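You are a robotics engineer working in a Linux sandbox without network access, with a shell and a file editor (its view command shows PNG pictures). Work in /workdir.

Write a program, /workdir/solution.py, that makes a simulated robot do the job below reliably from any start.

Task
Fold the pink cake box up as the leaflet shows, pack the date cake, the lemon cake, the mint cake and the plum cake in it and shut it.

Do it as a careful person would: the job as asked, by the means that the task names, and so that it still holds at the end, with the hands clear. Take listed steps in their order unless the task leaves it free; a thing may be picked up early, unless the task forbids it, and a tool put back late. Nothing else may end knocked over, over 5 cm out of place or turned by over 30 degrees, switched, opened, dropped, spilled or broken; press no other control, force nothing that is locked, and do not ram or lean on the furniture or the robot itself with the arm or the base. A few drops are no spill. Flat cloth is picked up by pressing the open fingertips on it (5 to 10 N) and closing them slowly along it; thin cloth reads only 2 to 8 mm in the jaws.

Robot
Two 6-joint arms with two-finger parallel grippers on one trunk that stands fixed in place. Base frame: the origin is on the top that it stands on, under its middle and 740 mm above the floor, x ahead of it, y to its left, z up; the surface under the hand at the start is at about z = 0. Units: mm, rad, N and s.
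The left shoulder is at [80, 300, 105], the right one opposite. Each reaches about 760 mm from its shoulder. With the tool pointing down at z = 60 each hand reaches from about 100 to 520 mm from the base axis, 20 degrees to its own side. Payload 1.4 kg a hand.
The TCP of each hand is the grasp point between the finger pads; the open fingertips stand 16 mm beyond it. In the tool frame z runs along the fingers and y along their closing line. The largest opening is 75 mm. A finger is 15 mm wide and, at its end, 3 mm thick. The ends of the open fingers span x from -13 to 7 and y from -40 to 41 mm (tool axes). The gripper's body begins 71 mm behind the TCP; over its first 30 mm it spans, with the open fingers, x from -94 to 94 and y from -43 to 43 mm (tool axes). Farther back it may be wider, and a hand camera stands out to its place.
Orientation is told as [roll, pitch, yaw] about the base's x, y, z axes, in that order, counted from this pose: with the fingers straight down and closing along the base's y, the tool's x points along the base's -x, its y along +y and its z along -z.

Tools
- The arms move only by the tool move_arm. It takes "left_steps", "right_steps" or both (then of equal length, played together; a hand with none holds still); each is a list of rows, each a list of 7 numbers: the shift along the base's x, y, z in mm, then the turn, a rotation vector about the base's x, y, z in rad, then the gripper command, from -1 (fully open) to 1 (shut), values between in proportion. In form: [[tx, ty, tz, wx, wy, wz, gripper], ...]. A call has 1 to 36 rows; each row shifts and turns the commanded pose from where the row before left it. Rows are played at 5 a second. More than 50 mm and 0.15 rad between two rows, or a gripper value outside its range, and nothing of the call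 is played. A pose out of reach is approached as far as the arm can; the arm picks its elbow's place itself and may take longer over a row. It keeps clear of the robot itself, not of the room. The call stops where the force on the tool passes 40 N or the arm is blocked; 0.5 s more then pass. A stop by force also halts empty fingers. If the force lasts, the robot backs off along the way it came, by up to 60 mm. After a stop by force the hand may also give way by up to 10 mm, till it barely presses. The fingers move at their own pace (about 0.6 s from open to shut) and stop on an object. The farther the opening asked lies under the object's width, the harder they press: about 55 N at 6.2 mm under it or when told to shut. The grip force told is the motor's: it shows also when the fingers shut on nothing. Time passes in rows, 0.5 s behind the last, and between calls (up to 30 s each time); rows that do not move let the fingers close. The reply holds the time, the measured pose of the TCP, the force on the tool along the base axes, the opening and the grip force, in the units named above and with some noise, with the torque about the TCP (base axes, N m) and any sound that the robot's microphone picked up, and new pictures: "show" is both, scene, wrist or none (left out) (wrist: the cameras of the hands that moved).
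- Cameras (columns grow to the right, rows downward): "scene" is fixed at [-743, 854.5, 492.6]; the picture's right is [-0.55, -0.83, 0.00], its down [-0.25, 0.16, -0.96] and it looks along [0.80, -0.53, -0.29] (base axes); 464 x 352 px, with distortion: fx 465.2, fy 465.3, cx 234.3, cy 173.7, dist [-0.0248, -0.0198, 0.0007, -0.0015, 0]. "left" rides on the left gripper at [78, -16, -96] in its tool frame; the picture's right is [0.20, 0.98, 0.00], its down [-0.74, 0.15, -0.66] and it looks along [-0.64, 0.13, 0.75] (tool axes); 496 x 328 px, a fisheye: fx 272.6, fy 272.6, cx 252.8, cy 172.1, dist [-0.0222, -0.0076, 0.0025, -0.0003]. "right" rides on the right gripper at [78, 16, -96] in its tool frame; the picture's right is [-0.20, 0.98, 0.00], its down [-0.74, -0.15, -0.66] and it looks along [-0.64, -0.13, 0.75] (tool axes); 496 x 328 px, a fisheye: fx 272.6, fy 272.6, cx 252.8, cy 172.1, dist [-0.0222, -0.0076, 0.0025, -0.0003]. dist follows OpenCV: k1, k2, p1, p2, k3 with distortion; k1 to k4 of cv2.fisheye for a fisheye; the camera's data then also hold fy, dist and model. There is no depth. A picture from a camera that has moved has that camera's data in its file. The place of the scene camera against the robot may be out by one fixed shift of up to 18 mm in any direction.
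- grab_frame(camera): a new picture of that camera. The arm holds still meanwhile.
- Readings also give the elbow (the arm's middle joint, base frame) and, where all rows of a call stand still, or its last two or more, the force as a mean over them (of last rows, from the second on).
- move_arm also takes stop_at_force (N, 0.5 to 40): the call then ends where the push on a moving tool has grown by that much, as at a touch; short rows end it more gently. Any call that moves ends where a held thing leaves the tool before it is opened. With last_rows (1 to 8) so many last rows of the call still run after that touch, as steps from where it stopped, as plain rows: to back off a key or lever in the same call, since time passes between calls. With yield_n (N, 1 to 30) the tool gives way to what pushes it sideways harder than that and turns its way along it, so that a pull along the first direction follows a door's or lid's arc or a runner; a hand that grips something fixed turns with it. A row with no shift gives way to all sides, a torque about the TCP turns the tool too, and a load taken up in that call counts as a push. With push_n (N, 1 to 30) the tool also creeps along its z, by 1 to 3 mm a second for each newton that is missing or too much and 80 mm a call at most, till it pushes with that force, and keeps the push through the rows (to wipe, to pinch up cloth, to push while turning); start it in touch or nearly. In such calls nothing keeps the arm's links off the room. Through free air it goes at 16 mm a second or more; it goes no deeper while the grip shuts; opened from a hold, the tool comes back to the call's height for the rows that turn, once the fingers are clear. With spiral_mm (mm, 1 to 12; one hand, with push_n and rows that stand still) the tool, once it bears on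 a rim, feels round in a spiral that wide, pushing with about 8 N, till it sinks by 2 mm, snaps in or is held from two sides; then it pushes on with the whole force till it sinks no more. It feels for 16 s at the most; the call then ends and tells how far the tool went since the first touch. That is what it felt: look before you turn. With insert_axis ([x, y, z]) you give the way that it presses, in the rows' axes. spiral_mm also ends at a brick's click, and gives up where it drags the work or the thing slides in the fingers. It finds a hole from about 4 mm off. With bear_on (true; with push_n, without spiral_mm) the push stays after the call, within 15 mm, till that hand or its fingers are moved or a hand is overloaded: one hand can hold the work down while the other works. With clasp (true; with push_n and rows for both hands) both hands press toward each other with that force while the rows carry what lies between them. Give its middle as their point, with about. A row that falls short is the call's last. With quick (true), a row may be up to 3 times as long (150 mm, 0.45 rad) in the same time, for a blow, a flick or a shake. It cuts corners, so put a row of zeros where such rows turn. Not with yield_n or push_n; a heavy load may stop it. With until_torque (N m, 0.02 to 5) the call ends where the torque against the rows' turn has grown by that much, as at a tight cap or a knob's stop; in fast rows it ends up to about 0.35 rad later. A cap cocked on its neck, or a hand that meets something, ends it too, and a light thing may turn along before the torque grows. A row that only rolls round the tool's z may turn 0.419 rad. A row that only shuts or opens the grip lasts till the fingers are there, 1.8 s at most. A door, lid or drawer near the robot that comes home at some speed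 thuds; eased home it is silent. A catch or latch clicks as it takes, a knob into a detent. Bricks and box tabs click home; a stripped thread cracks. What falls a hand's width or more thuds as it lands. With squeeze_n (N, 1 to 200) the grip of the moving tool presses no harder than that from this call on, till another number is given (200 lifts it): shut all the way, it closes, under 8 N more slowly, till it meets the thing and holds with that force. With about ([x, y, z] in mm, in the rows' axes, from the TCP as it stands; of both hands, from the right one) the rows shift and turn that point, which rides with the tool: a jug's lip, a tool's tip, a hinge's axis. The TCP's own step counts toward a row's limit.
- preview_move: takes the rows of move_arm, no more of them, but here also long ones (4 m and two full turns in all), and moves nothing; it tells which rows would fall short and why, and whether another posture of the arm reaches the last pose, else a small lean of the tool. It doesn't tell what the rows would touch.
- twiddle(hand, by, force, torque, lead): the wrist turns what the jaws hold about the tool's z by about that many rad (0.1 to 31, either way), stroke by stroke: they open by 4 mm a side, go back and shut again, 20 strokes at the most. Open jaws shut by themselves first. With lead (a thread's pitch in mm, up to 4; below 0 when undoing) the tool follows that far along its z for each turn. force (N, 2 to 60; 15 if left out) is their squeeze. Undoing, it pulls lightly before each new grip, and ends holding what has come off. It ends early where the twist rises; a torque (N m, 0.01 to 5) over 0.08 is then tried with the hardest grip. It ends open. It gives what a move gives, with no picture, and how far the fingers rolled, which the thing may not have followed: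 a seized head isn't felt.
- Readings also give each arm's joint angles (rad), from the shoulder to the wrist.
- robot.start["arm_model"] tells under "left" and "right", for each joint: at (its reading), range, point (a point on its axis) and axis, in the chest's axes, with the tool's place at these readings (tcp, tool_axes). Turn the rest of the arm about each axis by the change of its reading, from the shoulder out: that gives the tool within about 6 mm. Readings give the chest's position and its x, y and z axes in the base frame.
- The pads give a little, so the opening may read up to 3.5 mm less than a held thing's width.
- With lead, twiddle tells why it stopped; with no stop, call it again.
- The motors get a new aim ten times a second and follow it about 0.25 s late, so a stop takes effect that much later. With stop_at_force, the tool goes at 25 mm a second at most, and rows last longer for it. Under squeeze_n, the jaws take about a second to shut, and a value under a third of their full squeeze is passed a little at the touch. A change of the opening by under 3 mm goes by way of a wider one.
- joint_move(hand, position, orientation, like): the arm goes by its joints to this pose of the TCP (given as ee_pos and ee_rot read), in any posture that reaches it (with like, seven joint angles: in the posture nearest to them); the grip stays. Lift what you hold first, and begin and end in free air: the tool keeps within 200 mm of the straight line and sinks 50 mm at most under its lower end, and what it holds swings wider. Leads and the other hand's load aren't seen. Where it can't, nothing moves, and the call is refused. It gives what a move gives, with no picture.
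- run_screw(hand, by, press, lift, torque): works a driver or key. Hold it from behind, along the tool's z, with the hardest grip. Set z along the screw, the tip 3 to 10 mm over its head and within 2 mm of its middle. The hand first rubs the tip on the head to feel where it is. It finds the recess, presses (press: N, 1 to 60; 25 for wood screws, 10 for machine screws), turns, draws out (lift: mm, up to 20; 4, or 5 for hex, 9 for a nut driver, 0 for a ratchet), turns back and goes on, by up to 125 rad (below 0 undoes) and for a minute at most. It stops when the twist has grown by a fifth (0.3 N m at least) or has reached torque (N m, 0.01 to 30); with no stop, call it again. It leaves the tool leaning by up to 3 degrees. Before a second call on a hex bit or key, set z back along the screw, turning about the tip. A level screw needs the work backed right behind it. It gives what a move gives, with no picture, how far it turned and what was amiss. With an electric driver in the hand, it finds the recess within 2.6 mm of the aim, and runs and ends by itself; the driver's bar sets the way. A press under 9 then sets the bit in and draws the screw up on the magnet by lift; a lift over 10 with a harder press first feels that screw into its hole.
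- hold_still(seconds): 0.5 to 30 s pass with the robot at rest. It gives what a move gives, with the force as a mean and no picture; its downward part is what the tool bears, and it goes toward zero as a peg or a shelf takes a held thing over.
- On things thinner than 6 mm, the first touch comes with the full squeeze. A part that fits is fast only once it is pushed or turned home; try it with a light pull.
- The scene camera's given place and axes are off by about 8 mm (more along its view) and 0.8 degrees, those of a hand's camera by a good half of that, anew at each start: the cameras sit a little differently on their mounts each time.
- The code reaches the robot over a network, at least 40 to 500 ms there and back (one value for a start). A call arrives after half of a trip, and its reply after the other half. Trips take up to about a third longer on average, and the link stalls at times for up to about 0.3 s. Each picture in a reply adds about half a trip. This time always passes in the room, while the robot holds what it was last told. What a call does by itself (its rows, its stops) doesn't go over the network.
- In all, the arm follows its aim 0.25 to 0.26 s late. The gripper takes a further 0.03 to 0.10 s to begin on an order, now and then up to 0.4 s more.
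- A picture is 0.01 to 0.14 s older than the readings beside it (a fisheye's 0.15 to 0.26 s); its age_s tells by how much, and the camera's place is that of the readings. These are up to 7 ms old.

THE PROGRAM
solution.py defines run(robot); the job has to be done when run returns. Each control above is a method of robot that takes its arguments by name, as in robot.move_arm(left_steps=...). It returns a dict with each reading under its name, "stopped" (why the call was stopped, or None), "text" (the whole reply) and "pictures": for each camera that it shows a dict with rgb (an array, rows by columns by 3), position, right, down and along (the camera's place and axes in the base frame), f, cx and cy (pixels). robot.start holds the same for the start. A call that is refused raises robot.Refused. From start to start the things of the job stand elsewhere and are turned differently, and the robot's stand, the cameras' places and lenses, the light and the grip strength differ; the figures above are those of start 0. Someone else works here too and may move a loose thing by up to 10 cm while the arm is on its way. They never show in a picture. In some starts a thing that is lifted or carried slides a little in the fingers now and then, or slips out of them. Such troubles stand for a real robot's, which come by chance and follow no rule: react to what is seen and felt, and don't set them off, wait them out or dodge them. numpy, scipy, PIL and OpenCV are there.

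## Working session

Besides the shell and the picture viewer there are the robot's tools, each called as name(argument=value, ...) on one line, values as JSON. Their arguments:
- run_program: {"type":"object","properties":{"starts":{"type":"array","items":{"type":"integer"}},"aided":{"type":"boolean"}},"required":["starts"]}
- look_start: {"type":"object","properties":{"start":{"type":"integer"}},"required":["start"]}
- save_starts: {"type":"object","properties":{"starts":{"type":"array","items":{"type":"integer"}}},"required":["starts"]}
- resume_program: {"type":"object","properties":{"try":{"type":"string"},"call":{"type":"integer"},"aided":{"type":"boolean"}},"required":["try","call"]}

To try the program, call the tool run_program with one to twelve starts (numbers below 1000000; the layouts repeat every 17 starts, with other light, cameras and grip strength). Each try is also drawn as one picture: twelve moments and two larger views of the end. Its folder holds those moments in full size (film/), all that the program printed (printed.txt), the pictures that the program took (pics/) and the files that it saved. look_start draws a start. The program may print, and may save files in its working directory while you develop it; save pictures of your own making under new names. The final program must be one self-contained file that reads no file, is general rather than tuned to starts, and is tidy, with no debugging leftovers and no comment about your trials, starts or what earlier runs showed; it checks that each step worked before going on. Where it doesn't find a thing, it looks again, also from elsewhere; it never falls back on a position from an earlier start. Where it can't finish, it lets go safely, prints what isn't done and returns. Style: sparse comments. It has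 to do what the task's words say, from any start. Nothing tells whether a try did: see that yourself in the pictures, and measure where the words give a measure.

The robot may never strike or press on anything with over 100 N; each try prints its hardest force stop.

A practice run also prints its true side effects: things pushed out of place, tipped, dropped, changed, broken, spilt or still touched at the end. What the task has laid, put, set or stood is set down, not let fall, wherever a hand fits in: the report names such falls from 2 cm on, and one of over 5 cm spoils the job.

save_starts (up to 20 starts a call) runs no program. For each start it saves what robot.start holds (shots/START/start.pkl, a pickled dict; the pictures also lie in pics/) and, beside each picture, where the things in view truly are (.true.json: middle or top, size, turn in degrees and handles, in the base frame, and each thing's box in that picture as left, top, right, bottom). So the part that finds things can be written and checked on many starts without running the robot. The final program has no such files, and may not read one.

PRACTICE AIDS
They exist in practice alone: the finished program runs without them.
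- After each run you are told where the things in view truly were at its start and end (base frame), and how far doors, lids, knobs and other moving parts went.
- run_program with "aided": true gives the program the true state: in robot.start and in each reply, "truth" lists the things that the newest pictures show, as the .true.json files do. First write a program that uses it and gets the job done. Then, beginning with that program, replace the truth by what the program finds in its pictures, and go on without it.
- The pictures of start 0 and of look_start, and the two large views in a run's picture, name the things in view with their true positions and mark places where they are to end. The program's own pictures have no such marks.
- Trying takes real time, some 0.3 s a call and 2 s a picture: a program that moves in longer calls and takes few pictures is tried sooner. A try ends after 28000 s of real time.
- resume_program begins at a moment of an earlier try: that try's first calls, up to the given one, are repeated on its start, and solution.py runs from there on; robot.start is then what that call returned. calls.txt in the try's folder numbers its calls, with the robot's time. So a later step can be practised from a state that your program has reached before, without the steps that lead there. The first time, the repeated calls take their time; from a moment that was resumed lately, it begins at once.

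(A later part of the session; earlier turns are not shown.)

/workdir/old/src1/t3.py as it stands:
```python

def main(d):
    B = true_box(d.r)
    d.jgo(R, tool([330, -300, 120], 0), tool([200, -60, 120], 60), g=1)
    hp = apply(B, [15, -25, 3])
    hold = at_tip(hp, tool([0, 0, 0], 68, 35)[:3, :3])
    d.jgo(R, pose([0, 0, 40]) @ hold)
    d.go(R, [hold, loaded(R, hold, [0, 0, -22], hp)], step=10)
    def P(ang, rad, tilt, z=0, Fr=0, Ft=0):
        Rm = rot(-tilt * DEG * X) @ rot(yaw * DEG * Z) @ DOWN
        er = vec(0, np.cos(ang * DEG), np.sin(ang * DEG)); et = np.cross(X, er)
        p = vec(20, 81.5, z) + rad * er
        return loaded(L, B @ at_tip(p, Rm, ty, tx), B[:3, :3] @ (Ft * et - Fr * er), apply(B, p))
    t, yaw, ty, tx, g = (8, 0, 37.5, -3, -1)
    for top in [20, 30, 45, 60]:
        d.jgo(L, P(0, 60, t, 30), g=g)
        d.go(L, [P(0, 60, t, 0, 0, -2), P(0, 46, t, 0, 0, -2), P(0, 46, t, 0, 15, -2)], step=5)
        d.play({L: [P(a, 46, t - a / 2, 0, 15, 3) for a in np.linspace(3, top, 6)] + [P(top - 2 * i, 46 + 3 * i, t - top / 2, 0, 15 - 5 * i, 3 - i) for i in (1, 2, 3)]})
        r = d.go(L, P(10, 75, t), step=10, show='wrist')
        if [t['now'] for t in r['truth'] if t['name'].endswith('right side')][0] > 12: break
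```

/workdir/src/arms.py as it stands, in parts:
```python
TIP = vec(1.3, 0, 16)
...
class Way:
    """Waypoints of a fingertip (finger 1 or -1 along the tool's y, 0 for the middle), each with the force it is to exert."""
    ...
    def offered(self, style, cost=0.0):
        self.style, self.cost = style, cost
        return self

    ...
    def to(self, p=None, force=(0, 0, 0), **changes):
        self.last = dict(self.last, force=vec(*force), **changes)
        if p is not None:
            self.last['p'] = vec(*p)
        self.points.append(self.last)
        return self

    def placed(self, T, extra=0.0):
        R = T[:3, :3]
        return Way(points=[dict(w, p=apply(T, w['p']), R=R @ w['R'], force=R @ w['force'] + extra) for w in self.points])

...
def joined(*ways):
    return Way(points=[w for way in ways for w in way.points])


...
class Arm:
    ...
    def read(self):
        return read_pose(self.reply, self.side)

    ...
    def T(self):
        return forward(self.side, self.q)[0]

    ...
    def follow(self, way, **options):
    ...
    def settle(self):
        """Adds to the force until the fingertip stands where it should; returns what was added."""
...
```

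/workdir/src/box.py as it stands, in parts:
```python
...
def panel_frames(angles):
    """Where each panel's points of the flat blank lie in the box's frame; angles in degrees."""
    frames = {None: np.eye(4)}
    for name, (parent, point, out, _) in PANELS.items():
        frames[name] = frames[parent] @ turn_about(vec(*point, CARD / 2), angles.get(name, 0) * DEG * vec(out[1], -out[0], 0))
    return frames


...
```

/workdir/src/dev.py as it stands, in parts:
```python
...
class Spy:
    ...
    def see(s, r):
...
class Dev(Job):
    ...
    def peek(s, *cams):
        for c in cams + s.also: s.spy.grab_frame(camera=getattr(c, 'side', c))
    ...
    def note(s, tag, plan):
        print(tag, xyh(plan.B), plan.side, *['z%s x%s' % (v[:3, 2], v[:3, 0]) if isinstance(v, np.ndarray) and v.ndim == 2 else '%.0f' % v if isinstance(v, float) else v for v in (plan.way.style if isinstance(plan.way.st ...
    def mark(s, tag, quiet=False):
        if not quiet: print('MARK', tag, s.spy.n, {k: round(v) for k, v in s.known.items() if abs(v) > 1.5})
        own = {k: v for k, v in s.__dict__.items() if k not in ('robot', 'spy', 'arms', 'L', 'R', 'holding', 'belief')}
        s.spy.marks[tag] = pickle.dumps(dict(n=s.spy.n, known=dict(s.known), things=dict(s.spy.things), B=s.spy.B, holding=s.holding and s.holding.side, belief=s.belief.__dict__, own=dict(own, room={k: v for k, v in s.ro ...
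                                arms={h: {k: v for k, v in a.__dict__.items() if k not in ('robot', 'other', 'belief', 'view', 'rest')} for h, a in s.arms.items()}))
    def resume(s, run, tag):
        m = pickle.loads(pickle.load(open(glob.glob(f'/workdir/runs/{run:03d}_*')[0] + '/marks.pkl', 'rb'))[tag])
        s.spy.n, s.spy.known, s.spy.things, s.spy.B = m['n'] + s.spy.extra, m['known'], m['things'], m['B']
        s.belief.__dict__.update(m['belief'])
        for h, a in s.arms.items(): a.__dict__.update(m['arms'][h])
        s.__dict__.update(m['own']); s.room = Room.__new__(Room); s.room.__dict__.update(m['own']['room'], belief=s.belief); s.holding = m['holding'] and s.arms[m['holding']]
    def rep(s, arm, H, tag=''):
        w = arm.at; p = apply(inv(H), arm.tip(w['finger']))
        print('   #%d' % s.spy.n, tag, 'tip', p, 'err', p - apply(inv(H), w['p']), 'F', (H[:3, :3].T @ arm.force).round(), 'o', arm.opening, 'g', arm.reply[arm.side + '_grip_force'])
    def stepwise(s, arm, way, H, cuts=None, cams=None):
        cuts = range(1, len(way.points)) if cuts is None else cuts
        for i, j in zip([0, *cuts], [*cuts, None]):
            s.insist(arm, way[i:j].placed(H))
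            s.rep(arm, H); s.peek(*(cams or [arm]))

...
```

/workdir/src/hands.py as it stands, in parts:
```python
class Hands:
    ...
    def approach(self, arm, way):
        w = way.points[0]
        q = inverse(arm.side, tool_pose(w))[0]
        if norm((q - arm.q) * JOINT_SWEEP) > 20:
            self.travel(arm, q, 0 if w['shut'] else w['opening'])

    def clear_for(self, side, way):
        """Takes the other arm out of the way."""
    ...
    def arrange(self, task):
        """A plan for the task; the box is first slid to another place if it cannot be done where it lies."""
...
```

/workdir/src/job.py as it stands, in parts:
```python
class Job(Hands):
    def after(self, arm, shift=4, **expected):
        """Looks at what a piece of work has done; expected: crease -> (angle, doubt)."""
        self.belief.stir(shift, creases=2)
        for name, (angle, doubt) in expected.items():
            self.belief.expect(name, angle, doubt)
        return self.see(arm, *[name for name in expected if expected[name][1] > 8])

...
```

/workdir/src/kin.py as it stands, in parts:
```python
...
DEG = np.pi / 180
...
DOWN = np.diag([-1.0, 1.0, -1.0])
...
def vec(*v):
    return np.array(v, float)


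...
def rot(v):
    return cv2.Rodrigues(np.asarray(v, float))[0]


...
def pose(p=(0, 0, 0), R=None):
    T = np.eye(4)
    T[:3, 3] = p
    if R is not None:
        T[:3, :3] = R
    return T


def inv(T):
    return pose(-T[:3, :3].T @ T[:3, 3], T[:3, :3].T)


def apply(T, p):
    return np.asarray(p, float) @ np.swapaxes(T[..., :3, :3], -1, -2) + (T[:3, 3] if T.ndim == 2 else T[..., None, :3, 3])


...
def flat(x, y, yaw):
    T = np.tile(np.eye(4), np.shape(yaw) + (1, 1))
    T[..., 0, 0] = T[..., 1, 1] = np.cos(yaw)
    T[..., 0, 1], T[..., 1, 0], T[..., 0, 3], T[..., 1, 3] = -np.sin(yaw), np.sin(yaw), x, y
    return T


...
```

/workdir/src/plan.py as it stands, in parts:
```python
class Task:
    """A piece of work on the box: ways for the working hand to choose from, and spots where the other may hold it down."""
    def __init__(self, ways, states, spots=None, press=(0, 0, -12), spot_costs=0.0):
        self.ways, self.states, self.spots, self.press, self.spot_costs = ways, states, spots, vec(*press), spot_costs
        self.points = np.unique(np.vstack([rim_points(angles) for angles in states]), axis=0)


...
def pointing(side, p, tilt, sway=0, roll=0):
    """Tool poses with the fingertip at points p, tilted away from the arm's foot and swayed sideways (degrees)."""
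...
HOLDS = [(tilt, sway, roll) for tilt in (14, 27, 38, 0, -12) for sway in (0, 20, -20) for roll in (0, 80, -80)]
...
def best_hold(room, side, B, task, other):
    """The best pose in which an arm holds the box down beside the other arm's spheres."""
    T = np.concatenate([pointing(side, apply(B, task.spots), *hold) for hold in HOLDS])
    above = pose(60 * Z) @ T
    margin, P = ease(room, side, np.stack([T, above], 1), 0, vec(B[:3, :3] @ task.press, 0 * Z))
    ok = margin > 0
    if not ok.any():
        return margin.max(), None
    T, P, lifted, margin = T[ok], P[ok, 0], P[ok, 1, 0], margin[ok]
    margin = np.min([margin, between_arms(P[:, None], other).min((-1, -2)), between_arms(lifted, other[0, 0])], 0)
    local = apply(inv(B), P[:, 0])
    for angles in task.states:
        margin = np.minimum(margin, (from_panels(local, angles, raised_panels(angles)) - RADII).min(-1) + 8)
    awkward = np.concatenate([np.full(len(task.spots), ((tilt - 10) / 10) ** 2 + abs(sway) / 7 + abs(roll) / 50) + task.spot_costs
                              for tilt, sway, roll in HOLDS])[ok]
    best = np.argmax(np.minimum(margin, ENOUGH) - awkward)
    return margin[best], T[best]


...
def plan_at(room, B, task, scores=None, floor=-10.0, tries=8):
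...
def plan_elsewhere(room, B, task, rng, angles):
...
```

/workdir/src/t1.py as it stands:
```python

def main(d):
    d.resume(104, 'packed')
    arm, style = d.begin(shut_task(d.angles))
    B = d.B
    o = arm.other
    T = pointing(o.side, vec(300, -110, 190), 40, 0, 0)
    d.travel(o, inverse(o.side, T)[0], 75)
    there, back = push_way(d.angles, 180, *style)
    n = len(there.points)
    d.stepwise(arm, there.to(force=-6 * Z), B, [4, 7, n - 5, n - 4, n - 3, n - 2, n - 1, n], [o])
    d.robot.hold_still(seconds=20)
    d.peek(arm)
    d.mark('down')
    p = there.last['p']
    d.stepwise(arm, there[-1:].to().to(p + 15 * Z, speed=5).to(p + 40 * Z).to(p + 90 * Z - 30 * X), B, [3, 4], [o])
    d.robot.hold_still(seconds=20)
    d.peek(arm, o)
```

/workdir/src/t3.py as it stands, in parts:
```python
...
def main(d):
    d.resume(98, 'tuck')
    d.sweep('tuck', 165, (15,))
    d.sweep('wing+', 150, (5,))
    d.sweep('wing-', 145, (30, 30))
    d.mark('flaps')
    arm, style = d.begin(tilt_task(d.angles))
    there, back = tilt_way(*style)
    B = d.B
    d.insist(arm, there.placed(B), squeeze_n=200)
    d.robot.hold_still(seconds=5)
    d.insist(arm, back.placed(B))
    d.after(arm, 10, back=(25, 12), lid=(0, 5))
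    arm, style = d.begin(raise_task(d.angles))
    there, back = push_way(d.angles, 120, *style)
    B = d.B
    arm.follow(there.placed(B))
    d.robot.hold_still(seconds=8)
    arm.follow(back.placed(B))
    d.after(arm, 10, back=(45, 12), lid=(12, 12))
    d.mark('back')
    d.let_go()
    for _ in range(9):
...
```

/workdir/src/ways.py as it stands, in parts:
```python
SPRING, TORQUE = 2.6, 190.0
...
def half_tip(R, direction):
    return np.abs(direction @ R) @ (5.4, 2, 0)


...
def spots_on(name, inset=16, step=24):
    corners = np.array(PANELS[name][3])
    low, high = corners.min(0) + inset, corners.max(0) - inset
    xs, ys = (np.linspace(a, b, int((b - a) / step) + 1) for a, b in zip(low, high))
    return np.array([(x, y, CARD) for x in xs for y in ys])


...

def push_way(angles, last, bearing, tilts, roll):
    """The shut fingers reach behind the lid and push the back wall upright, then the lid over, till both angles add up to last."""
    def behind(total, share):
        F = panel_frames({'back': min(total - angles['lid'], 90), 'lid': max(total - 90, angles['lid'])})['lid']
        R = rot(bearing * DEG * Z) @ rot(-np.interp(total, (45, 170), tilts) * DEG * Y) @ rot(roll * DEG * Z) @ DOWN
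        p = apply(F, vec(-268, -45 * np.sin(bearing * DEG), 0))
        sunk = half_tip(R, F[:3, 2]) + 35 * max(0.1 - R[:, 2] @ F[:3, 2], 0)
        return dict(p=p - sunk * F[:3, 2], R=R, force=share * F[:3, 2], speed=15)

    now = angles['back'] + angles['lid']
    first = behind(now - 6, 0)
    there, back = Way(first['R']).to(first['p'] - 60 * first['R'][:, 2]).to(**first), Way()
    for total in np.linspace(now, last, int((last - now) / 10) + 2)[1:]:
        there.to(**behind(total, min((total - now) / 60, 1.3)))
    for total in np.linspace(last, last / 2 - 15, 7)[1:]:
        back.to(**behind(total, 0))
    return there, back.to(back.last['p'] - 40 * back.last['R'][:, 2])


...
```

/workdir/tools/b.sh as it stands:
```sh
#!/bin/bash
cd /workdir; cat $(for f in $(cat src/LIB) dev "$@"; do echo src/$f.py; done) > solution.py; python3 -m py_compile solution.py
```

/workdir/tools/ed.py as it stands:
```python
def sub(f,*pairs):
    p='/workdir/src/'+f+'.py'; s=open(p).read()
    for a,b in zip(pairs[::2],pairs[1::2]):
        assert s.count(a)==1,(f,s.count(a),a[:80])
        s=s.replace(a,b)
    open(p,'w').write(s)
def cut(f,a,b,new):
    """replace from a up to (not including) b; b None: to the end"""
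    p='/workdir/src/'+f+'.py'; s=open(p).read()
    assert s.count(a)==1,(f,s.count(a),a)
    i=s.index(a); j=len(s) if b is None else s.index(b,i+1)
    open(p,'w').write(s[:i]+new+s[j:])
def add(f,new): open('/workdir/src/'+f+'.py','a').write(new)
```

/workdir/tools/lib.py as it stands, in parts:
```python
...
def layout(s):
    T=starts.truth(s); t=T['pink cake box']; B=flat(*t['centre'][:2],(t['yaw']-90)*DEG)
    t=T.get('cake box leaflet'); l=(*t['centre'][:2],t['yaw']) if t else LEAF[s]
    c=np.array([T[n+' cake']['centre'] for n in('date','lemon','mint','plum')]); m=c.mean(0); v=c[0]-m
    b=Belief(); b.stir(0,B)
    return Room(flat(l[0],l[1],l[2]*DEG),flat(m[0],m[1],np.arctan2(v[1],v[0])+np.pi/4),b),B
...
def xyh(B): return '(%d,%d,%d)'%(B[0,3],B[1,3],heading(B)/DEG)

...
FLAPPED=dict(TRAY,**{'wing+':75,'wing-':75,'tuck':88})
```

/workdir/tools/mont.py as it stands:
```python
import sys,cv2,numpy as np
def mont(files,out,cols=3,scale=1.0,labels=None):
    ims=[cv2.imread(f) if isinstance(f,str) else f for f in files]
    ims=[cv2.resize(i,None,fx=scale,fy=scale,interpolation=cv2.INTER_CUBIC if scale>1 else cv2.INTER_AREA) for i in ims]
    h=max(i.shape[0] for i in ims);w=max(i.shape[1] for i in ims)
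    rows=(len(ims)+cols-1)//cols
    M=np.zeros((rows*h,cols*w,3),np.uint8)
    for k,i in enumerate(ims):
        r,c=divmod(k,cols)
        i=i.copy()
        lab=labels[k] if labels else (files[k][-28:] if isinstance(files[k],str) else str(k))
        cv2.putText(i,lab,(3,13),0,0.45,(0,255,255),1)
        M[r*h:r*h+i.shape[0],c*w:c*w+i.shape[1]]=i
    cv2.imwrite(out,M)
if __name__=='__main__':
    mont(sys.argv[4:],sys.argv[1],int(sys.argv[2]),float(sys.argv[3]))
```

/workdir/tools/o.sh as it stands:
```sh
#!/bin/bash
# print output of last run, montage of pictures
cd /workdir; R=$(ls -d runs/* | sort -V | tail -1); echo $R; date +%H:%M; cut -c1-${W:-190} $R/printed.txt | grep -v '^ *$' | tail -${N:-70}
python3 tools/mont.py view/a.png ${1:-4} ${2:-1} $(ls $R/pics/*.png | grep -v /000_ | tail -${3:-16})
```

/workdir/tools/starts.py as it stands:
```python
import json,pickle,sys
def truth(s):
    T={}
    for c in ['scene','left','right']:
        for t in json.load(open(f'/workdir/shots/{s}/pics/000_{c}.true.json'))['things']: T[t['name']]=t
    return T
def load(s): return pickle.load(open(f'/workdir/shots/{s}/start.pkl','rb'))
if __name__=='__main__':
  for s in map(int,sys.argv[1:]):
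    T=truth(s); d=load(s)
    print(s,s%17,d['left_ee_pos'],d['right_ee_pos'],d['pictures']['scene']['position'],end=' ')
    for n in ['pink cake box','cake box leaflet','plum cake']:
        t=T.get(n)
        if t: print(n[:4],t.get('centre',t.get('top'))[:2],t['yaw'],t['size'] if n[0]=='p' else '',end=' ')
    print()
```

resume_program(try="104_start1", call=425, aided=true)

```text
start 1: the program ran to its end; ended at 1307 s after 32 calls; force stops 0; side effects: cake box lid is still touched; picture: runs/106_start1/film.png
truly, at the start (base frame, mm): pink cake box middle [316.0, 192.0, 2.0], turned 103.0 degrees; date cake middle [674.0, 112.0, 20.0], turned 104.0 degrees; pink cake box inside top [314.0, 192.0, 3.0], turned 103.0 degrees; lemon cake middle [659.0, 201.0, 20.0], turned 100.0 degrees; mint cake middle [570.0, 185.0, 20.0], turned 104.0 degrees; plum cake middle [585.0, 97.0, 20.0], turned 92.0 degrees; pink cake box right front ear middle [402.0, 320.0, 2.0], turned to -0.0 degrees (shut 90.0, open 0.0); pink cake box front wall middle [424.0, 217.0, 2.0], turned to -0.0 degrees (shut 90.0, open 0.0); pink cake box wall top middle [451.0, 223.0, 2.0], turned to -0.0 degrees (shut 90.0, open 0.0); pink cake box inner wall middle [477.0, 230.0, 2.0], turned to 0.0 degrees (shut 90.0, open 0.0); pink cake box right side middle [292.0, 295.0, 2.0], turned to 0.0 degrees (shut 90.0, open 0.0); pink cake box left front ear middle [449.0, 115.0, 2.0], turned to -0.0 degrees (shut 90.0, open 0.0); pink cake box right back ear middle [185.0, 270.0, 2.0], turned to 0.0 degrees (shut 90.0, open 0.0); pink cake box left side middle [340.0, 89.0, 2.0], turned to 0.0 degrees (shut 90.0, open 0.0); cake box leaflet middle [601.0, -169.0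, 133.0], turned 166.0 degrees; pink cake box back wall middle [208.0, 167.0, 2.0], turned to -0.0 degrees (shut 90.0, open 0.0)
truly, at the end (base frame, mm): pink cake box middle [379.0, 192.0, 2.0], turned 141.0 degrees; date cake middle [381.0, 143.0, 14.0], turned -38.0 degrees; lemon cake middle [418.0, 195.0, 14.0], turned 142.0 degrees; mint cake middle [369.0, 235.0, 14.0], turned 142.0 degrees; plum cake middle [321.0, 189.0, 14.0], turned 50.0 degrees; pink cake box lid flap middle [403.0, 222.0, 137.0], turned to 101.6 degrees (shut 90.0, open 0.0); pink cake box lid middle [359.0, 166.0, 102.0], turned to 60.1 degrees (shut 90.0, open 0.0); pink cake box right lid wing middle [309.0, 224.0, 89.0], turned to 94.9 degrees (shut 90.0, open 0.0); pink cake box wall top middle [431.0, 257.0, 50.0], turned to 87.2 degrees (shut 90.0, open 0.0); pink cake box left lid wing middle [428.0, 130.0, 89.0], turned to 91.1 degrees (shut 90.0, open 0.0); pink cake box right side middle [315.0, 243.0, 26.0], turned to 89.4 degrees (shut 90.0, open 0.0); pink cake box inner wall middle [429.0, 254.0, 26.0], turned to 91.9 degrees (shut 90.0, open 0.0); pink cake box front wall middle [433.0, 260.0, 26.0], turned to 89.4 degrees (shut 90.0, open 0.0); pink cake box right back ear middle [284.0, 160.0, 26.0], turned to 88.8 degrees (shut 90.0, open 0.0); pink cake box back wall middle [322.0, 121.0, 25.0], turned to 79.7 degrees (shut 90.0, open 0.0); pink cake box left side middle [443.0, 141.0, 26.0], turned to 89.4 degrees (shut 90.0, open 0.0)
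truly, parts that move: pink cake box right front ear turns from 90 (shut) to 0 (open) degrees: -0 at the start, -0 to -0 on the way, -0 at the end; pink cake box front wall turns from 90 (shut) to 0 (open) degrees: -0 at the start, -0 to 89.4 on the way, 89.4 at the end; pink cake box wall top turns from 90 (shut) to 0 (open) degrees: -0 at the start, -0 to 87.2 on the way, 87.2 at the end; pink cake box inner wall turns from 90 (shut) to 0 (open) degrees: 0 at the start, 0 to 91.9 on the way, 91.9 at the end; pink cake box right side turns from 90 (shut) to 0 (open) degrees: 0 at the start, 0 to 89.5 on the way, 89.4 at the end; pink cake box left front ear turns from 90 (shut) to 0 (open) degrees: -0 at the start, -0 to 89.6 on the way, 89.6 at the end; pink cake box right back ear turns from 90 (shut) to 0 (open) degrees: 0 at the start, 0 to 90 on the way, 88.8 at the end; pink cake box left side turns from 90 (shut) to 0 (open) degrees: 0 at the start, 0 to 89.5 on the way, 89.4 at the end
```

```bash
cd /workdir && N=60 W=200 tools/o.sh 4 0.6 12
```

```text
runs/106_start1
05:03
plan (379,192,52) left -55 (40, 15) 0 23 
   #427 see l 0.71 h0.4 (380,192,52) d(-3,0,-1.3)
   #429  tip [-147.    37.   174.5] err [0.1 0.2 2.2] F [ 1. -0.  1.] o 0.0 g 22.5
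   #430 truth lid:17, bear+:87, back:62
   #431  tip [-58.   36.9 181.3] err [1.6 0.1 1. ] F [ 1. -0. -0.] o 0.0 g 21.4
   #432 truth lid:22, bear+:89, back:84, bear-:89
   #433  tip [  1.7  37.  150.6] err [1.1 0.2 0.1] F [ 0. -0. -2.] o 0.0 g 21.6
   #434 truth lid:42, bear+:90, back:90
   #435  tip [ 17.7  37.1 134.1] err [ 1.2  0.3 -0.1] F [ 1. -0. -1.] o 0.0 g 21.8
   #436 truth lid:51
   #437  tip [ 29.   37.3 116. ] err [-0.2  0.4  0.3] F [ 1. -0. -1.] o 0.0 g 21.6
   #438 truth lid:61
   #439  tip [38.6 37.3 95.3] err [ 0.2  0.4 -0.5] F [ 0. -1. -2.] o 0.0 g 21.9
   #440 truth lid:70
   #441  tip [44.  37.2 74.7] err [-0.2  0.4  0.1] F [ 0.  1. -2.] o 0.0 g 22.2
   #442 truth lid:80
   #443  tip [46.  37.3 53.9] err [-0.5  0.4  1. ] F [ 1.  1. -2.] o 0.0 g 21.4
   #444 truth lid:89
   #445  tip [45.3 38.4 48. ] err [-1.2  1.5 -4.9] F [ 0.  1. -4.] o 0.0 g 21.3
   #446 truth box (379,192,52), lid:92
   #448 truth bear-:90
MARK down 448 {'fear+': 90, 'front': 89, 'top': 87, 'inner': 92, 'side+': 90, 'fear-': 90, 'bear+': 90, 'side-': 90, 'back': 90, 'bear-': 90, 'lid': 92, 'wing+': 95, 'wing-': 91, 'tuck': 102, 'tea che
   #449  tip [45.6 37.  69.6] err [-0.9  0.1  1.7] F [-0. -1.  0.] o 0.0 g 22.1
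   #450 truth box (379,192,51), lid:86, back:87
   #451  tip [45.9 36.1 95. ] err [-0.6 -0.7  2.1] F [ 0. -1.  1.] o 0.0 g 21.9
   #452 truth lid:77, back:86
   #453  tip [ 15.1  36.5 145.2] err [-1.4 -0.4  2.4] F [-0. -1.  1.] o 0.0 g 21.8
   #454 truth lid:60, bear+:89, back:80
```

View /workdir/view/a.png

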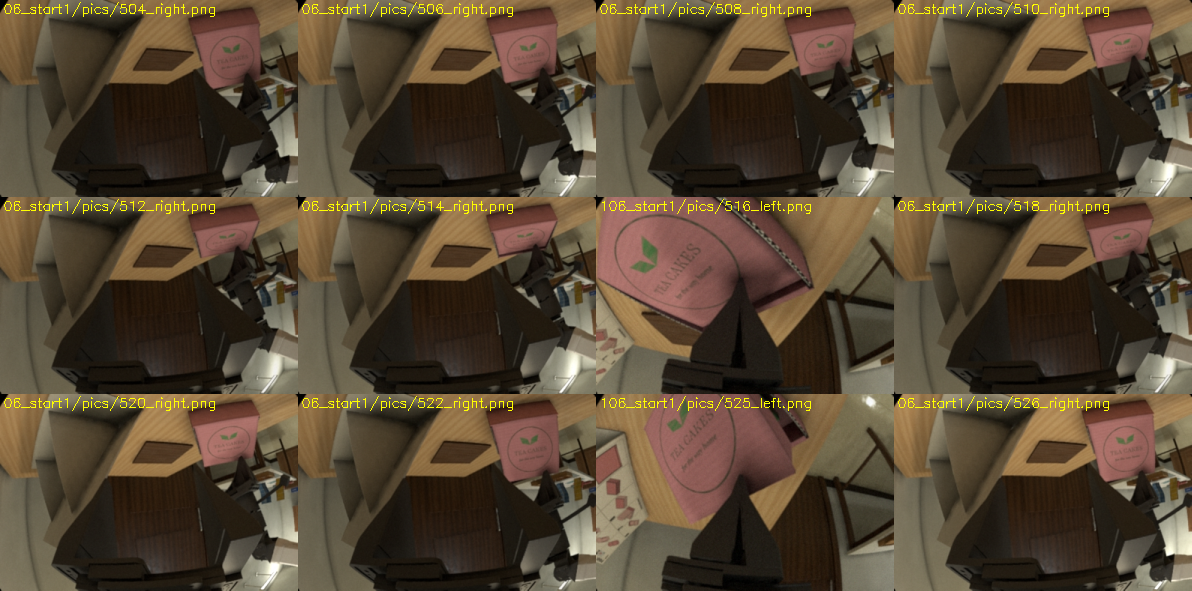

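```bash
cd /workdir && python3 - <<'EOF'
exec(open('/workdir/tools/ed.py').read())
cut('ways','def push_way(',None,'''def push_way(style, lid, first, last, force=0.0):
    """The shut fingers go along behind the lid while its angle and the back wall's together go from first to last."""
    (bearing, tilts, roll), way = style, Way()
    for total in np.linspace(first, last, int(abs(last - first) / 10) + 2):
        F = panel_frames({'back': min(total - lid, 90), 'lid': max(total - 90, lid)})['lid']
        R = rot(bearing * DEG * Z) @ rot(-np.interp(total, (45, 160), tilts) * DEG * Y) @ rot(roll * DEG * Z) @ DOWN
        p = apply(F, vec(np.interp(total, (115, 160), (-268, -220)), np.interp(total, (40, 90), (-45, -15)) * np.sin(bearing * DEG), 0))
        sunk = half_tip(R, F[:3, 2]) + 35 * max(0.1 - R[:, 2] @ F[:3, 2], 0)
        way.to(p - sunk * F[:3, 2], force * F[:3, 2], R=R, speed=15)
    return way


def reach_behind(style, angles, last):
    way = push_way(style, angles['lid'], angles['back'] + angles['lid'] - 6, last, 0.8)
    first = way.points[0]
    return joined(Way(first['R']).to(first['p'] - 60 * first['R'][:, 2]), way)


def raise_way(style, angles):
    back = push_way(style, angles['lid'], 120, 45)
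    return reach_behind(style, angles, 120), back.to(back.last['p'] - 40 * back.last['R'][:, 2])


PUSHES = list(product((0, 30, -30, 55, -55, 80, -80), ((70, 45), (65, 20), (40, 15)), (0, 90, -90)))


def raise_task(angles):
    ways = [joined(*raise_way(style, angles)).offered(style, abs(style[0]) / 25) for style in PUSHES]
    spots = spots_on('base', 30, 22)
    return Task(ways, [angles, dict(angles, back=60), dict(angles, back=90), dict(angles, back=90, lid=30)], spots[spots[:, 0] < 50], -12 * Z)


def guide_way(T):
    """The slanting fingers push the tuck flap in above the front wall, so that it slides down behind it."""
    tip = apply(T, TIP)
    return Way(T[:3, :3]).to(tip + (45, 0, 20)).to(tip + 25 * X).to(tip, -2.5 * X, speed=5)


def shut_task(angles):
    ways = [reach_behind(style, angles, 180).to(force=-8 * Z).offered(style, abs(style[0]) / 25) for style in PUSHES]
    task = Task(ways, [angles, dict(angles, back=90)], vec(70, 0, 60)[None], -3 * X)
    turns = [rot(t * DEG * Y) @ rot(pitch * DEG * X) @ rot(roll * DEG * Z) @ DOWN
             for (t, roll), pitch in product(((18, 0), (28, 0), (30, 90), (30, -90), (42, 90), (42, -90)), (0, 25, -25, 45, -45))]
    task.holds = np.array([pose((68 + half_tip(R, X), -15 * R[1, 2], 57 + half_tip(R, Z)), R) @ pose(-TIP) for R in turns])
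    return task
''')
sub('plan',"""        self.points = np.unique""","""        self.holds = None
        self.points = np.unique""",
"""    T = np.concatenate([pointing(side, apply(B, task.spots), *hold) for hold in HOLDS])
""","""    T = np.concatenate([pointing(side, apply(B, task.spots), *hold) for hold in HOLDS]) if task.holds is None else B @ task.holds
""","""    for angles in task.states:
        margin = np.minimum(margin, (from_panels""","""    if task.holds is not None:
        return margin.max(), T[margin.argmax()]
    for angles in task.states:
        margin = np.minimum(margin, (from_panels""")
add('job','''
    def shut(self):
        plan = self.arrange(shut_task(self.angles))
        self.note('plan', plan)
        arm, style, guide = self.arms[plan.side], plan.way.style, guide_way(inv(plan.B) @ plan.hold)
        self.clear_for(arm.side, plan.way.placed(self.B))
        self.approach(arm.other, guide.placed(self.B @ pose(25 * X)))
        self.approach(arm, plan.way.placed(self.B))
        if self.see(arm):
            self.approach(arm, plan.way.placed(self.B))
        B = self.B
        arm.follow(reach_behind(style, self.angles, 160).placed(B))
        self.after(arm.other, back=(89, 2), lid=(70, 5))
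        self.approach(arm.other, guide.placed(self.B))
        self.mark('hover')
        arm.other.follow(guide.placed(self.B))
        self.rep(arm.other, self.B)
        self.peek(arm.other)
        arm.other.settle()
        self.rep(arm.other, self.B)
        self.peek(arm.other)
        self.stepwise(arm, joined(push_way(style, 0, 160, 166, 3), push_way(style, 0, 170, 174, 5)), B, [2, 3], [arm.other])
        self.rep(arm.other, self.B)
        arm.other.follow(guide[1::-1].placed(self.B))
        self.peek(arm.other)
        way = push_way(style, 0, 174, 180, 7)
        arm.follow(way.placed(B))
        self.rep(arm, B)
        self.robot.hold_still(seconds=10)
        self.peek(arm.other)
        arm.follow(way[-1:].to().to(way.last['p'] + 70 * Z).placed(B))
        self.peek(arm.other)
        self.robot.hold_still(seconds=30)
        self.peek(arm, arm.other)
''')
EOF
cat > /tmp/a.py <<'EOF'
exec(open('/workdir/tools/lib.py').read())
room,B=layout(1); B=flat(379,193,50*DEG); rng=np.random.default_rng(0)
def show(p):
    if p.way is None: return 'none'
    return xyh(p.B),p.side,[v[:3,3].round() if isinstance(v,np.ndarray) else v for v in p.way.style],round(p.score),None if p.hold is None else (apply(inv(p.B)@p.hold,TIP).round(),(inv(p.B)@p.hold)[:3,2],(inv(p.B)@p.hold)[:3,0])
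for mk,a in (shut_task,dict(FLAPPED,back=45,lid=15)),:
    task=mk(a); t=time.time()
    p=plan_at(room,B,task); print(show(p))
    p=plan_elsewhere(room,B,task,rng,a); print('  ',show(p),time.time()-t)
EOF
python3 /tmp/a.py
```

```text
('(379,193,50)', 'right', [-30, (70, 45), 0], 10, (array([72., 11., 61.]), array([-0.47, -0.71, -0.53]), array([-0.47,  0.71, -0.53])))
   ('(385,193,52)', 'right', [-30, (70, 45), 0], 24, (array([72., 11., 61.]), array([-0.47, -0.71, -0.53]), array([-0.47,  0.71, -0.53]))) 0.9430854320526123
```

```bash
cd /workdir && cp src/t3.py src/t1.py && python3 - <<'EOF'
exec(open('/workdir/tools/ed.py').read())
sub('t1',"d.resume(98, 'tuck')","d.resume(96, 281)","165, (15,)","131, (8,)","150, (5,)","148, (8,)","145, (30, 30)","150, (8,)","push_way(d.angles, 120, *style)","raise_way(style, d.angles)")
add('t1',"    d.shut()\n")
EOF
tools/b.sh t1
```

```text
(no output)
```

resume_program(try="096_start1", call=281, aided=true)

```text
start 1: the program ran to its end; ended at 1251 s after 165 calls; force stops 0; side effects: cake box lid is still touched; picture: runs/107_start1/film.png
truly, at the start (base frame, mm): pink cake box middle [316.0, 192.0, 2.0], turned 103.0 degrees; date cake middle [674.0, 112.0, 20.0], turned 104.0 degrees; pink cake box inside top [314.0, 192.0, 3.0], turned 103.0 degrees; lemon cake middle [659.0, 201.0, 20.0], turned 100.0 degrees; mint cake middle [570.0, 185.0, 20.0], turned 104.0 degrees; plum cake middle [585.0, 97.0, 20.0], turned 92.0 degrees; pink cake box right front ear middle [402.0, 320.0, 2.0], turned to -0.0 degrees (shut 90.0, open 0.0); pink cake box front wall middle [424.0, 217.0, 2.0], turned to -0.0 degrees (shut 90.0, open 0.0); pink cake box wall top middle [451.0, 223.0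, 2.0], turned to -0.0 degrees (shut 90.0, open 0.0); pink cake box inner wall middle [477.0, 230.0, 2.0], turned to 0.0 degrees (shut 90.0, open 0.0); pink cake box right side middle [292.0, 295.0, 2.0], turned to 0.0 degrees (shut 90.0, open 0.0); pink cake box left front ear middle [449.0, 115.0, 2.0], turned to -0.0 degrees (shut 90.0, open 0.0); pink cake box right back ear middle [185.0, 270.0, 2.0], turned to 0.0 degrees (shut 90.0, open 0.0); pink cake box left side middle [340.0, 89.0, 2.0], turned to 0.0 degrees (shut 90.0, open 0.0); cake box leaflet middle [601.0, -169.0, 133.0], turned 166.0 degrees; pink cake box back wall middle [208.0, 167.0, 2.0], turned to -0.0 degrees (shut 90.0, open 0.0)
truly, at the end (base frame, mm): pink cake box middle [383.0, 200.0, 2.0], turned 141.0 degrees; date cake middle [381.0, 150.0, 14.0], turned -39.0 degrees; pink cake box inside top [382.0, 198.0, 3.0], turned 141.0 degrees; lemon cake middle [423.0, 200.0, 14.0], turned 51.0 degrees; mint cake middle [377.0, 241.0, 14.0], turned 141.0 degrees; plum cake middle [330.0, 192.0, 14.0], turned 51.0 degrees; pink cake box lid middle [365.0, 176.0, 99.0], turned to 60.8 degrees (shut 90.0, open 0.0); pink cake box wall top middle [436.0, 264.0, 50.0], turned to 87.0 degrees (shut 90.0, open 0.0); pink cake box lid flap middle [417.0, 241.0, 148.0], turned to 42.0 degrees (shut 90.0, open 0.0); pink cake box right lid wing middle [315.0, 234.0, 87.0], turned to 95.8 degrees (shut 90.0, open 0.0); pink cake box front wall middle [438.0, 267.0, 26.0], turned to 89.4 degrees (shut 90.0, open 0.0); pink cake box right front ear middle [395.0, 298.0, 26.0], turned to 89.6 degrees (shut 90.0, open 0.0); pink cake box inner wall middle [434.0, 261.0, 26.0], turned to 92.1 degrees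 (shut 90.0, open 0.0); pink cake box left lid wing middle [433.0, 139.0, 87.0], turned to 91.7 degrees (shut 90.0, open 0.0); pink cake box right side middle [320.0, 251.0, 26.0], turned to 89.0 degrees (shut 90.0, open 0.0); pink cake box back wall middle [327.0, 129.0, 25.0], turned to 81.0 degrees (shut 90.0, open 0.0)
truly, parts that move: pink cake box right front ear turns from 90 (shut) to 0 (open) degrees: -0 at the start, -0 to 90 on the way, 89.6 at the end; pink cake box front wall turns from 90 (shut) to 0 (open) degrees: -0 at the start, -0 to 90.5 on the way, 89.4 at the end; pink cake box wall top turns from 90 (shut) to 0 (open) degrees: -0 at the start, -0 to 88.5 on the way, 87 at the end; pink cake box inner wall turns from 90 (shut) to 0 (open) degrees: 0 at the start, 0 to 92.2 on the way, 92.1 at the end; pink cake box right side turns from 90 (shut) to 0 (open) degrees: 0 at the start, 0 to 89.1 on the way, 89 at the end; pink cake box left front ear turns from 90 (shut) to 0 (open) degrees: -0 at the start, -0 to 89.6 on the way, 89.6 at the end; pink cake box right back ear turns from 90 (shut) to 0 (open) degrees: 0 at the start, 0 to 95.1 on the way, 88.9 at the end; pink cake box left side turns from 90 (shut) to 0 (open) degrees: 0 at the start, 0 to 89.1 on the way, 89 at the end
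```

```bash
cd /workdir && N=32 W=200 tools/o.sh 4 0.6 12
```

```text
runs/107_start1
05:15
lemon left (425,199,51) 11.999999999999986
   #393  tip [473.2  87.5  67.6] err [-0.1  0.5 -2.4] F [ 3. -2.  2.] o 51.6 g 17.0
   #398 see l 0.78 h0.3 (383,200,51) d(-3,2,-0.5)
date(115,-282,53) lemon(26,-30,0) mint(29,31,90) plum(-39,37,0)
date left (522,276,50) 50.0
   #403  tip [670.9 113.   78.3] err [-3.1  1.  -5.7] F [ 5. -2.  1.] o 51.5 g 16.9
   #408 see l 0.73 h1.0 (383,200,51) d(-2,3,-0.1)
date(146,-53,0) lemon(26,-30,0) mint(29,31,90) plum(-39,37,0)
date left (383,150,51) 21.999999999999996
   #413  tip [516.8 278.   65.3] err [-1.6 -0.1 -5.5] F [ 1. -0.  1.] o 51.5 g 17.3
   #418 see l 0.66 h0.3 (383,200,51) d(1,0,-0.0)
date(-39,-29,-90) lemon(26,-30,0) mint(29,31,90) plum(-39,37,0)
MARK packed 418 {'fear+': 90, 'front': 89, 'top': 87, 'inner': 92, 'side+': 89, 'fear-': 90, 'bear+': 85, 'side-': 89, 'back': 43, 'bear-': 88, 'lid': 13, 'wing+': 96, 'wing-': 92, 'tuck': 78, 'tea ch
plan (383,200,51) right -30 (70, 45) 0 24 hold [72.  10.6 61.2] [ 0.3 -0.8 -0.5]
   #422 see r 0.74 h0.4 (383,200,51) d(-2,-2,-0.7)
   #424 see l 0.75 h0.3 (383,200,51) d(-3,1,-0.6)
MARK hover 425 {'fear+': 90, 'front': 89, 'top': 87, 'inner': 92, 'side+': 89, 'fear-': 90, 'bear+': 85, 'side-': 89, 'back': 90, 'bear-': 88, 'lid': 64, 'wing+': 96, 'wing-': 92, 'tuck': 78, 'tea che
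   #426  tip [67.  11.5 59.6] err [-5.   0.9 -1.6] F [-4.  1.  1.] o 0.0 g 22.7
   #427 truth tuck:99, bear+:90
   #429  tip [71.9 11.3 62.4] err [-0.2  0.6  1.2] F [ 1. -0.  1.] o 0.0 g 22.8
   #430 truth tuck:94
   #431  tip [-3.   8.1 89.8] err [ 2.2  0.6 14.8] F [ 1. -1. -6.] o 0.0 g 44.9
   #432 truth lid:67, tuck:91
   #433  tip [-1.8  8.4 89. ] err [ 1.8  0.9 19.5] F [ 5.  0. -7.] o 0.0 g 45.1
   #434 truth lid:68, tuck:87
   #435  tip [-0.3  8.8 86.8] err [ 2.2  1.3 22.9] F [  2.  -2. -12.] o 0.0 g 44.5
   #436 truth lid:70, tuck:76
   #436  tip [85.4 10.  55.5] err [13.4 -0.6 -5.7] F [-2. -0.  4.] o 0.0 g 23.1
   #438 truth box (383,199,51), lid:86, tuck:44
   #439  tip [ 1.3  9.8 60.9] err [2.8 2.3 5.5] F [ -1.  -1. -11.] o 0.0 g 44.6
   #441 truth lid:87, tuck:20
   #443 truth box (383,200,51), lid:61, tuck:42, back:81
```

View /workdir/view/a.png

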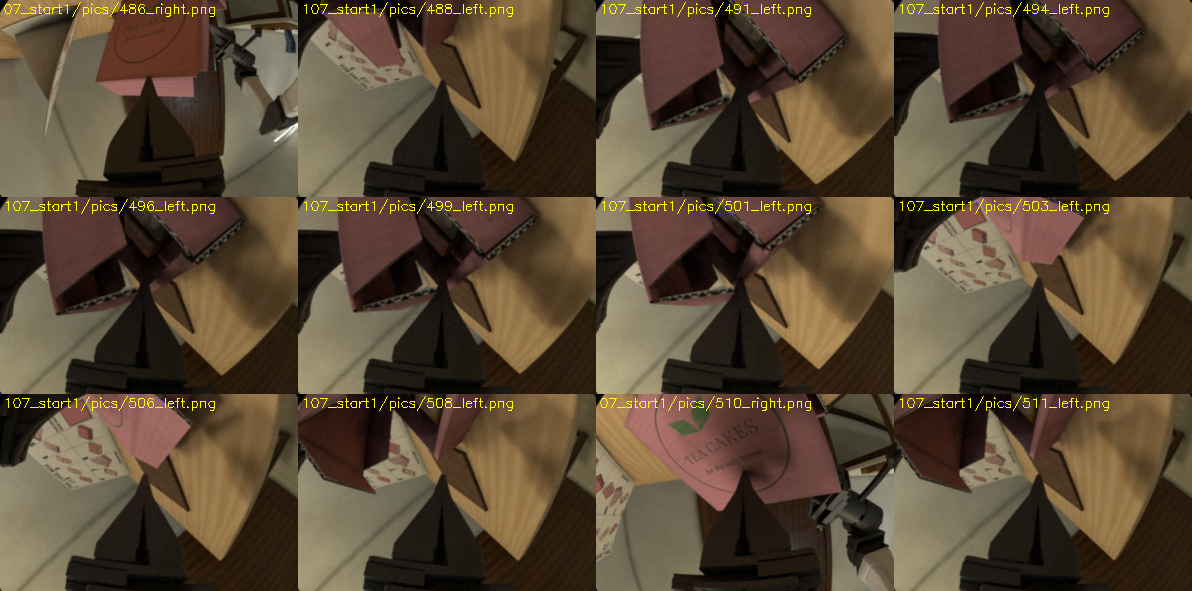

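```bash
cd /workdir && python3 - <<'EOF'
exec(open('/workdir/tools/ed.py').read())
cut('ways','def guide_way(','def shut_task','''def guide_way(R, lid, tuck):
    """The fingertips push the tuck flap in above the front wall and go down with it."""
    def against(lid, angle):
        F = panel_frames({'back': 90, 'lid': lid, 'tuck': angle})['tuck']
        return apply(F, vec(-322, -15 * R[1, 2], -half_tip(R, F[:3, 2]))), (angle > tuck) * (40 + SPRING * (angle - tuck)) / 25 * F[:3, 2]

    first = against(lid, tuck)[0]
    return Way(R).to(first + 40 * X).to(first + 8 * X).to(*against(lid, 102), speed=4).to(*against(80, 102))


''')
sub('job',"guide = self.arms[plan.side], plan.way.style, guide_way(inv(plan.B) @ plan.hold)","R = self.arms[plan.side], plan.way.style, (inv(plan.B) @ plan.hold)[:3, :3]\n        guide = guide_way(R, 72, 80)","pose(25 * X)","pose(10 * X)")
cut('job',"        self.approach(arm.other, guide.placed(self.B))\n","        way = push_way(style, 0, 174, 180, 7)",'''        lag = 160 - self.angles['back'] - self.angles['lid']
        print('lag', lag)
        arm.follow(push_way(style, 0, 160, 162 + lag, 0.8).placed(B))
        self.after(arm.other, lid=(72, 3))
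        guide = guide_way(R, self.angles['lid'], self.angles['tuck'])
        self.stepwise(arm.other, guide, self.B)
        self.stepwise(arm, push_way(style, 0, 162 + lag, 172 + lag, 4), B, [2], [arm.other])
        self.rep(arm.other, self.B)
        arm.other.follow(guide[1::-1].placed(self.B))
        self.peek(arm.other)
''')
sub('job',"push_way(style, 0, 174, 180, 7)","push_way(style, 0, 172 + lag, 180 + lag, 7)")
open('src/t1.py','w').write('''
def main(d):
    d.resume(107, 'packed')
    d.shut()
''')
EOF
tools/b.sh t1
```

```text
(no output)
```

resume_program(try="107_start1", call=418, aided=true)

```text
start 1: the program ran to its end; ended at 1253 s after 30 calls; force stops 0; side effects: none; picture: runs/108_start1/film.png
truly, at the start (base frame, mm): pink cake box middle [316.0, 192.0, 2.0], turned 103.0 degrees; date cake middle [674.0, 112.0, 20.0], turned 104.0 degrees; pink cake box inside top [314.0, 192.0, 3.0], turned 103.0 degrees; lemon cake middle [659.0, 201.0, 20.0], turned 100.0 degrees; mint cake middle [570.0, 185.0, 20.0], turned 104.0 degrees; plum cake middle [585.0, 97.0, 20.0], turned 92.0 degrees; pink cake box right front ear middle [402.0, 320.0, 2.0], turned to -0.0 degrees (shut 90.0, open 0.0); pink cake box front wall middle [424.0, 217.0, 2.0], turned to -0.0 degrees (shut 90.0, open 0.0); pink cake box wall top middle [451.0, 223.0, 2.0], turned to -0.0 degrees (shut 90.0, open 0.0); pink cake box inner wall middle [477.0, 230.0, 2.0], turned to 0.0 degrees (shut 90.0, open 0.0); pink cake box right side middle [292.0, 295.0, 2.0], turned to 0.0 degrees (shut 90.0, open 0.0); pink cake box left front ear middle [449.0, 115.0, 2.0], turned to -0.0 degrees (shut 90.0, open 0.0); pink cake box right back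 ear middle [185.0, 270.0, 2.0], turned to 0.0 degrees (shut 90.0, open 0.0); pink cake box left side middle [340.0, 89.0, 2.0], turned to 0.0 degrees (shut 90.0, open 0.0); cake box leaflet middle [601.0, -169.0, 133.0], turned 166.0 degrees; pink cake box back wall middle [208.0, 167.0, 2.0], turned to -0.0 degrees (shut 90.0, open 0.0)
truly, at the end (base frame, mm): pink cake box middle [375.0, 189.0, 2.0], turned 143.0 degrees; pink cake box inside top [374.0, 188.0, 3.0], turned 143.0 degrees; pink cake box wall top middle [425.0, 256.0, 50.0], turned to 87.2 degrees (shut 90.0, open 0.0); pink cake box front wall middle [427.0, 258.0, 26.0], turned to 89.4 degrees (shut 90.0, open 0.0); pink cake box lid middle [370.0, 184.0, 46.0], turned to 94.8 degrees (shut 90.0, open 0.0); pink cake box inner wall middle [423.0, 253.0, 26.0], turned to 92.0 degrees (shut 90.0, open 0.0); pink cake box right front ear middle [383.0, 287.0, 26.0], turned to 89.6 degrees (shut 90.0, open 0.0); pink cake box right lid wing middle [312.0, 231.0, 28.0], turned to 95.5 degrees (shut 90.0, open 0.0); pink cake box right side middle [310.0, 239.0, 26.0], turned to 89.6 degrees (shut 90.0, open 0.0); pink cake box left side middle [440.0, 140.0, 26.0], turned to 89.6 degrees (shut 90.0, open 0.0); pink cake box back wall middle [322.0, 119.0, 26.0], turned to 87.6 degrees (shut 90.0, open 0.0); cake board middle [622.0, 149.0, 5.0], turned 100.0 degrees; cake box leaflet middle [601.0, -169.0, 133.0], turned 166.0 degrees
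truly, parts that move: pink cake box right front ear turns from 90 (shut) to 0 (open) degrees: -0 at the start, -0 to 89.6 on the way, 89.6 at the end; pink cake box front wall turns from 90 (shut) to 0 (open) degrees: -0 at the start, -0 to 90.5 on the way, 89.4 at the end; pink cake box wall top turns from 90 (shut) to 0 (open) degrees: -0 at the start, -0 to 88.5 on the way, 87.2 at the end; pink cake box inner wall turns from 90 (shut) to 0 (open) degrees: 0 at the start, 0 to 92.2 on the way, 92 at the end; pink cake box right side turns from 90 (shut) to 0 (open) degrees: 0 at the start, 0 to 89.6 on the way, 89.6 at the end; pink cake box left front ear turns from 90 (shut) to 0 (open) degrees: -0 at the start, -0 to 89.6 on the way, 89.6 at the end; pink cake box right back ear turns from 90 (shut) to 0 (open) degrees: 0 at the start, 0 to 95.1 on the way, 89.6 at the end; pink cake box left side turns from 90 (shut) to 0 (open) degrees: 0 at the start, 0 to 89.6 on the way, 89.6 at the end
```

```bash
cd /workdir && N=32 W=200 tools/o.sh 4 0.6 12
```

```text
runs/108_start1
05:24
plan (383,200,51) right -30 (70, 45) 0 24 hold [72.  10.6 61.2] [ 0.3 -0.8 -0.5]
   #422 see r 0.73 h0.4 (383,200,51) d(-2,-2,-0.7)
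   #424 see l 0.77 h0.3 (383,200,51) d(-3,1,-0.7)
lag 5.302849612108261
   #426 see l 0.74 h0.9 (383,200,51) d(-3,0,-0.8)
   #427  tip [122.1  10.7  79.9] err [-3.1  0.1 -2.6] F [-2.  1.  0.] o 0.0 g 23.0
   #429  tip [89.9 10.9 81.1] err [-3.3  0.3 -1.4] F [-2.  0. -1.] o 0.0 g 23.2
   #430 truth bear+:90
   #431  tip [68.9 11.2 79.7] err [-6.8  0.6  3. ] F [-6.  0. -0.] o 0.0 g 22.7
   #432 truth box (378,193,52), lid:80, tuck:87, back:86
   #433  tip [62.8 15.8 55.7] err [-14.8   5.2   2.7] F [-1. -0. -1.] o 0.0 g 22.9
   #434 truth tuck:107
   #435  tip [-6.3  7.1 60.4] err [-3.3 -0.4 -5.9] F [ 1.  0. -4.] o 0.0 g 44.8
   #436 truth box (375,189,53), lid:90, tuck:96, back:87
   #437  tip [-6.5  7.2 60. ] err [-4.6 -0.3  0.8] F [ 4.  0. -3.] o 0.0 g 44.9
   #438  tip [64.7 15.7 53.8] err [-13.    5.1   0.9] F [-1. -1. -1.] o 0.0 g 22.5
   #440 truth lid:93, tuck:87
   #441  tip [ 4.3  5.9 53.4] err [ 5.7 -1.6  5.6] F [ -3.  -0. -10.] o 0.0 g 44.1
   #443 truth lid:95, tuck:85
```

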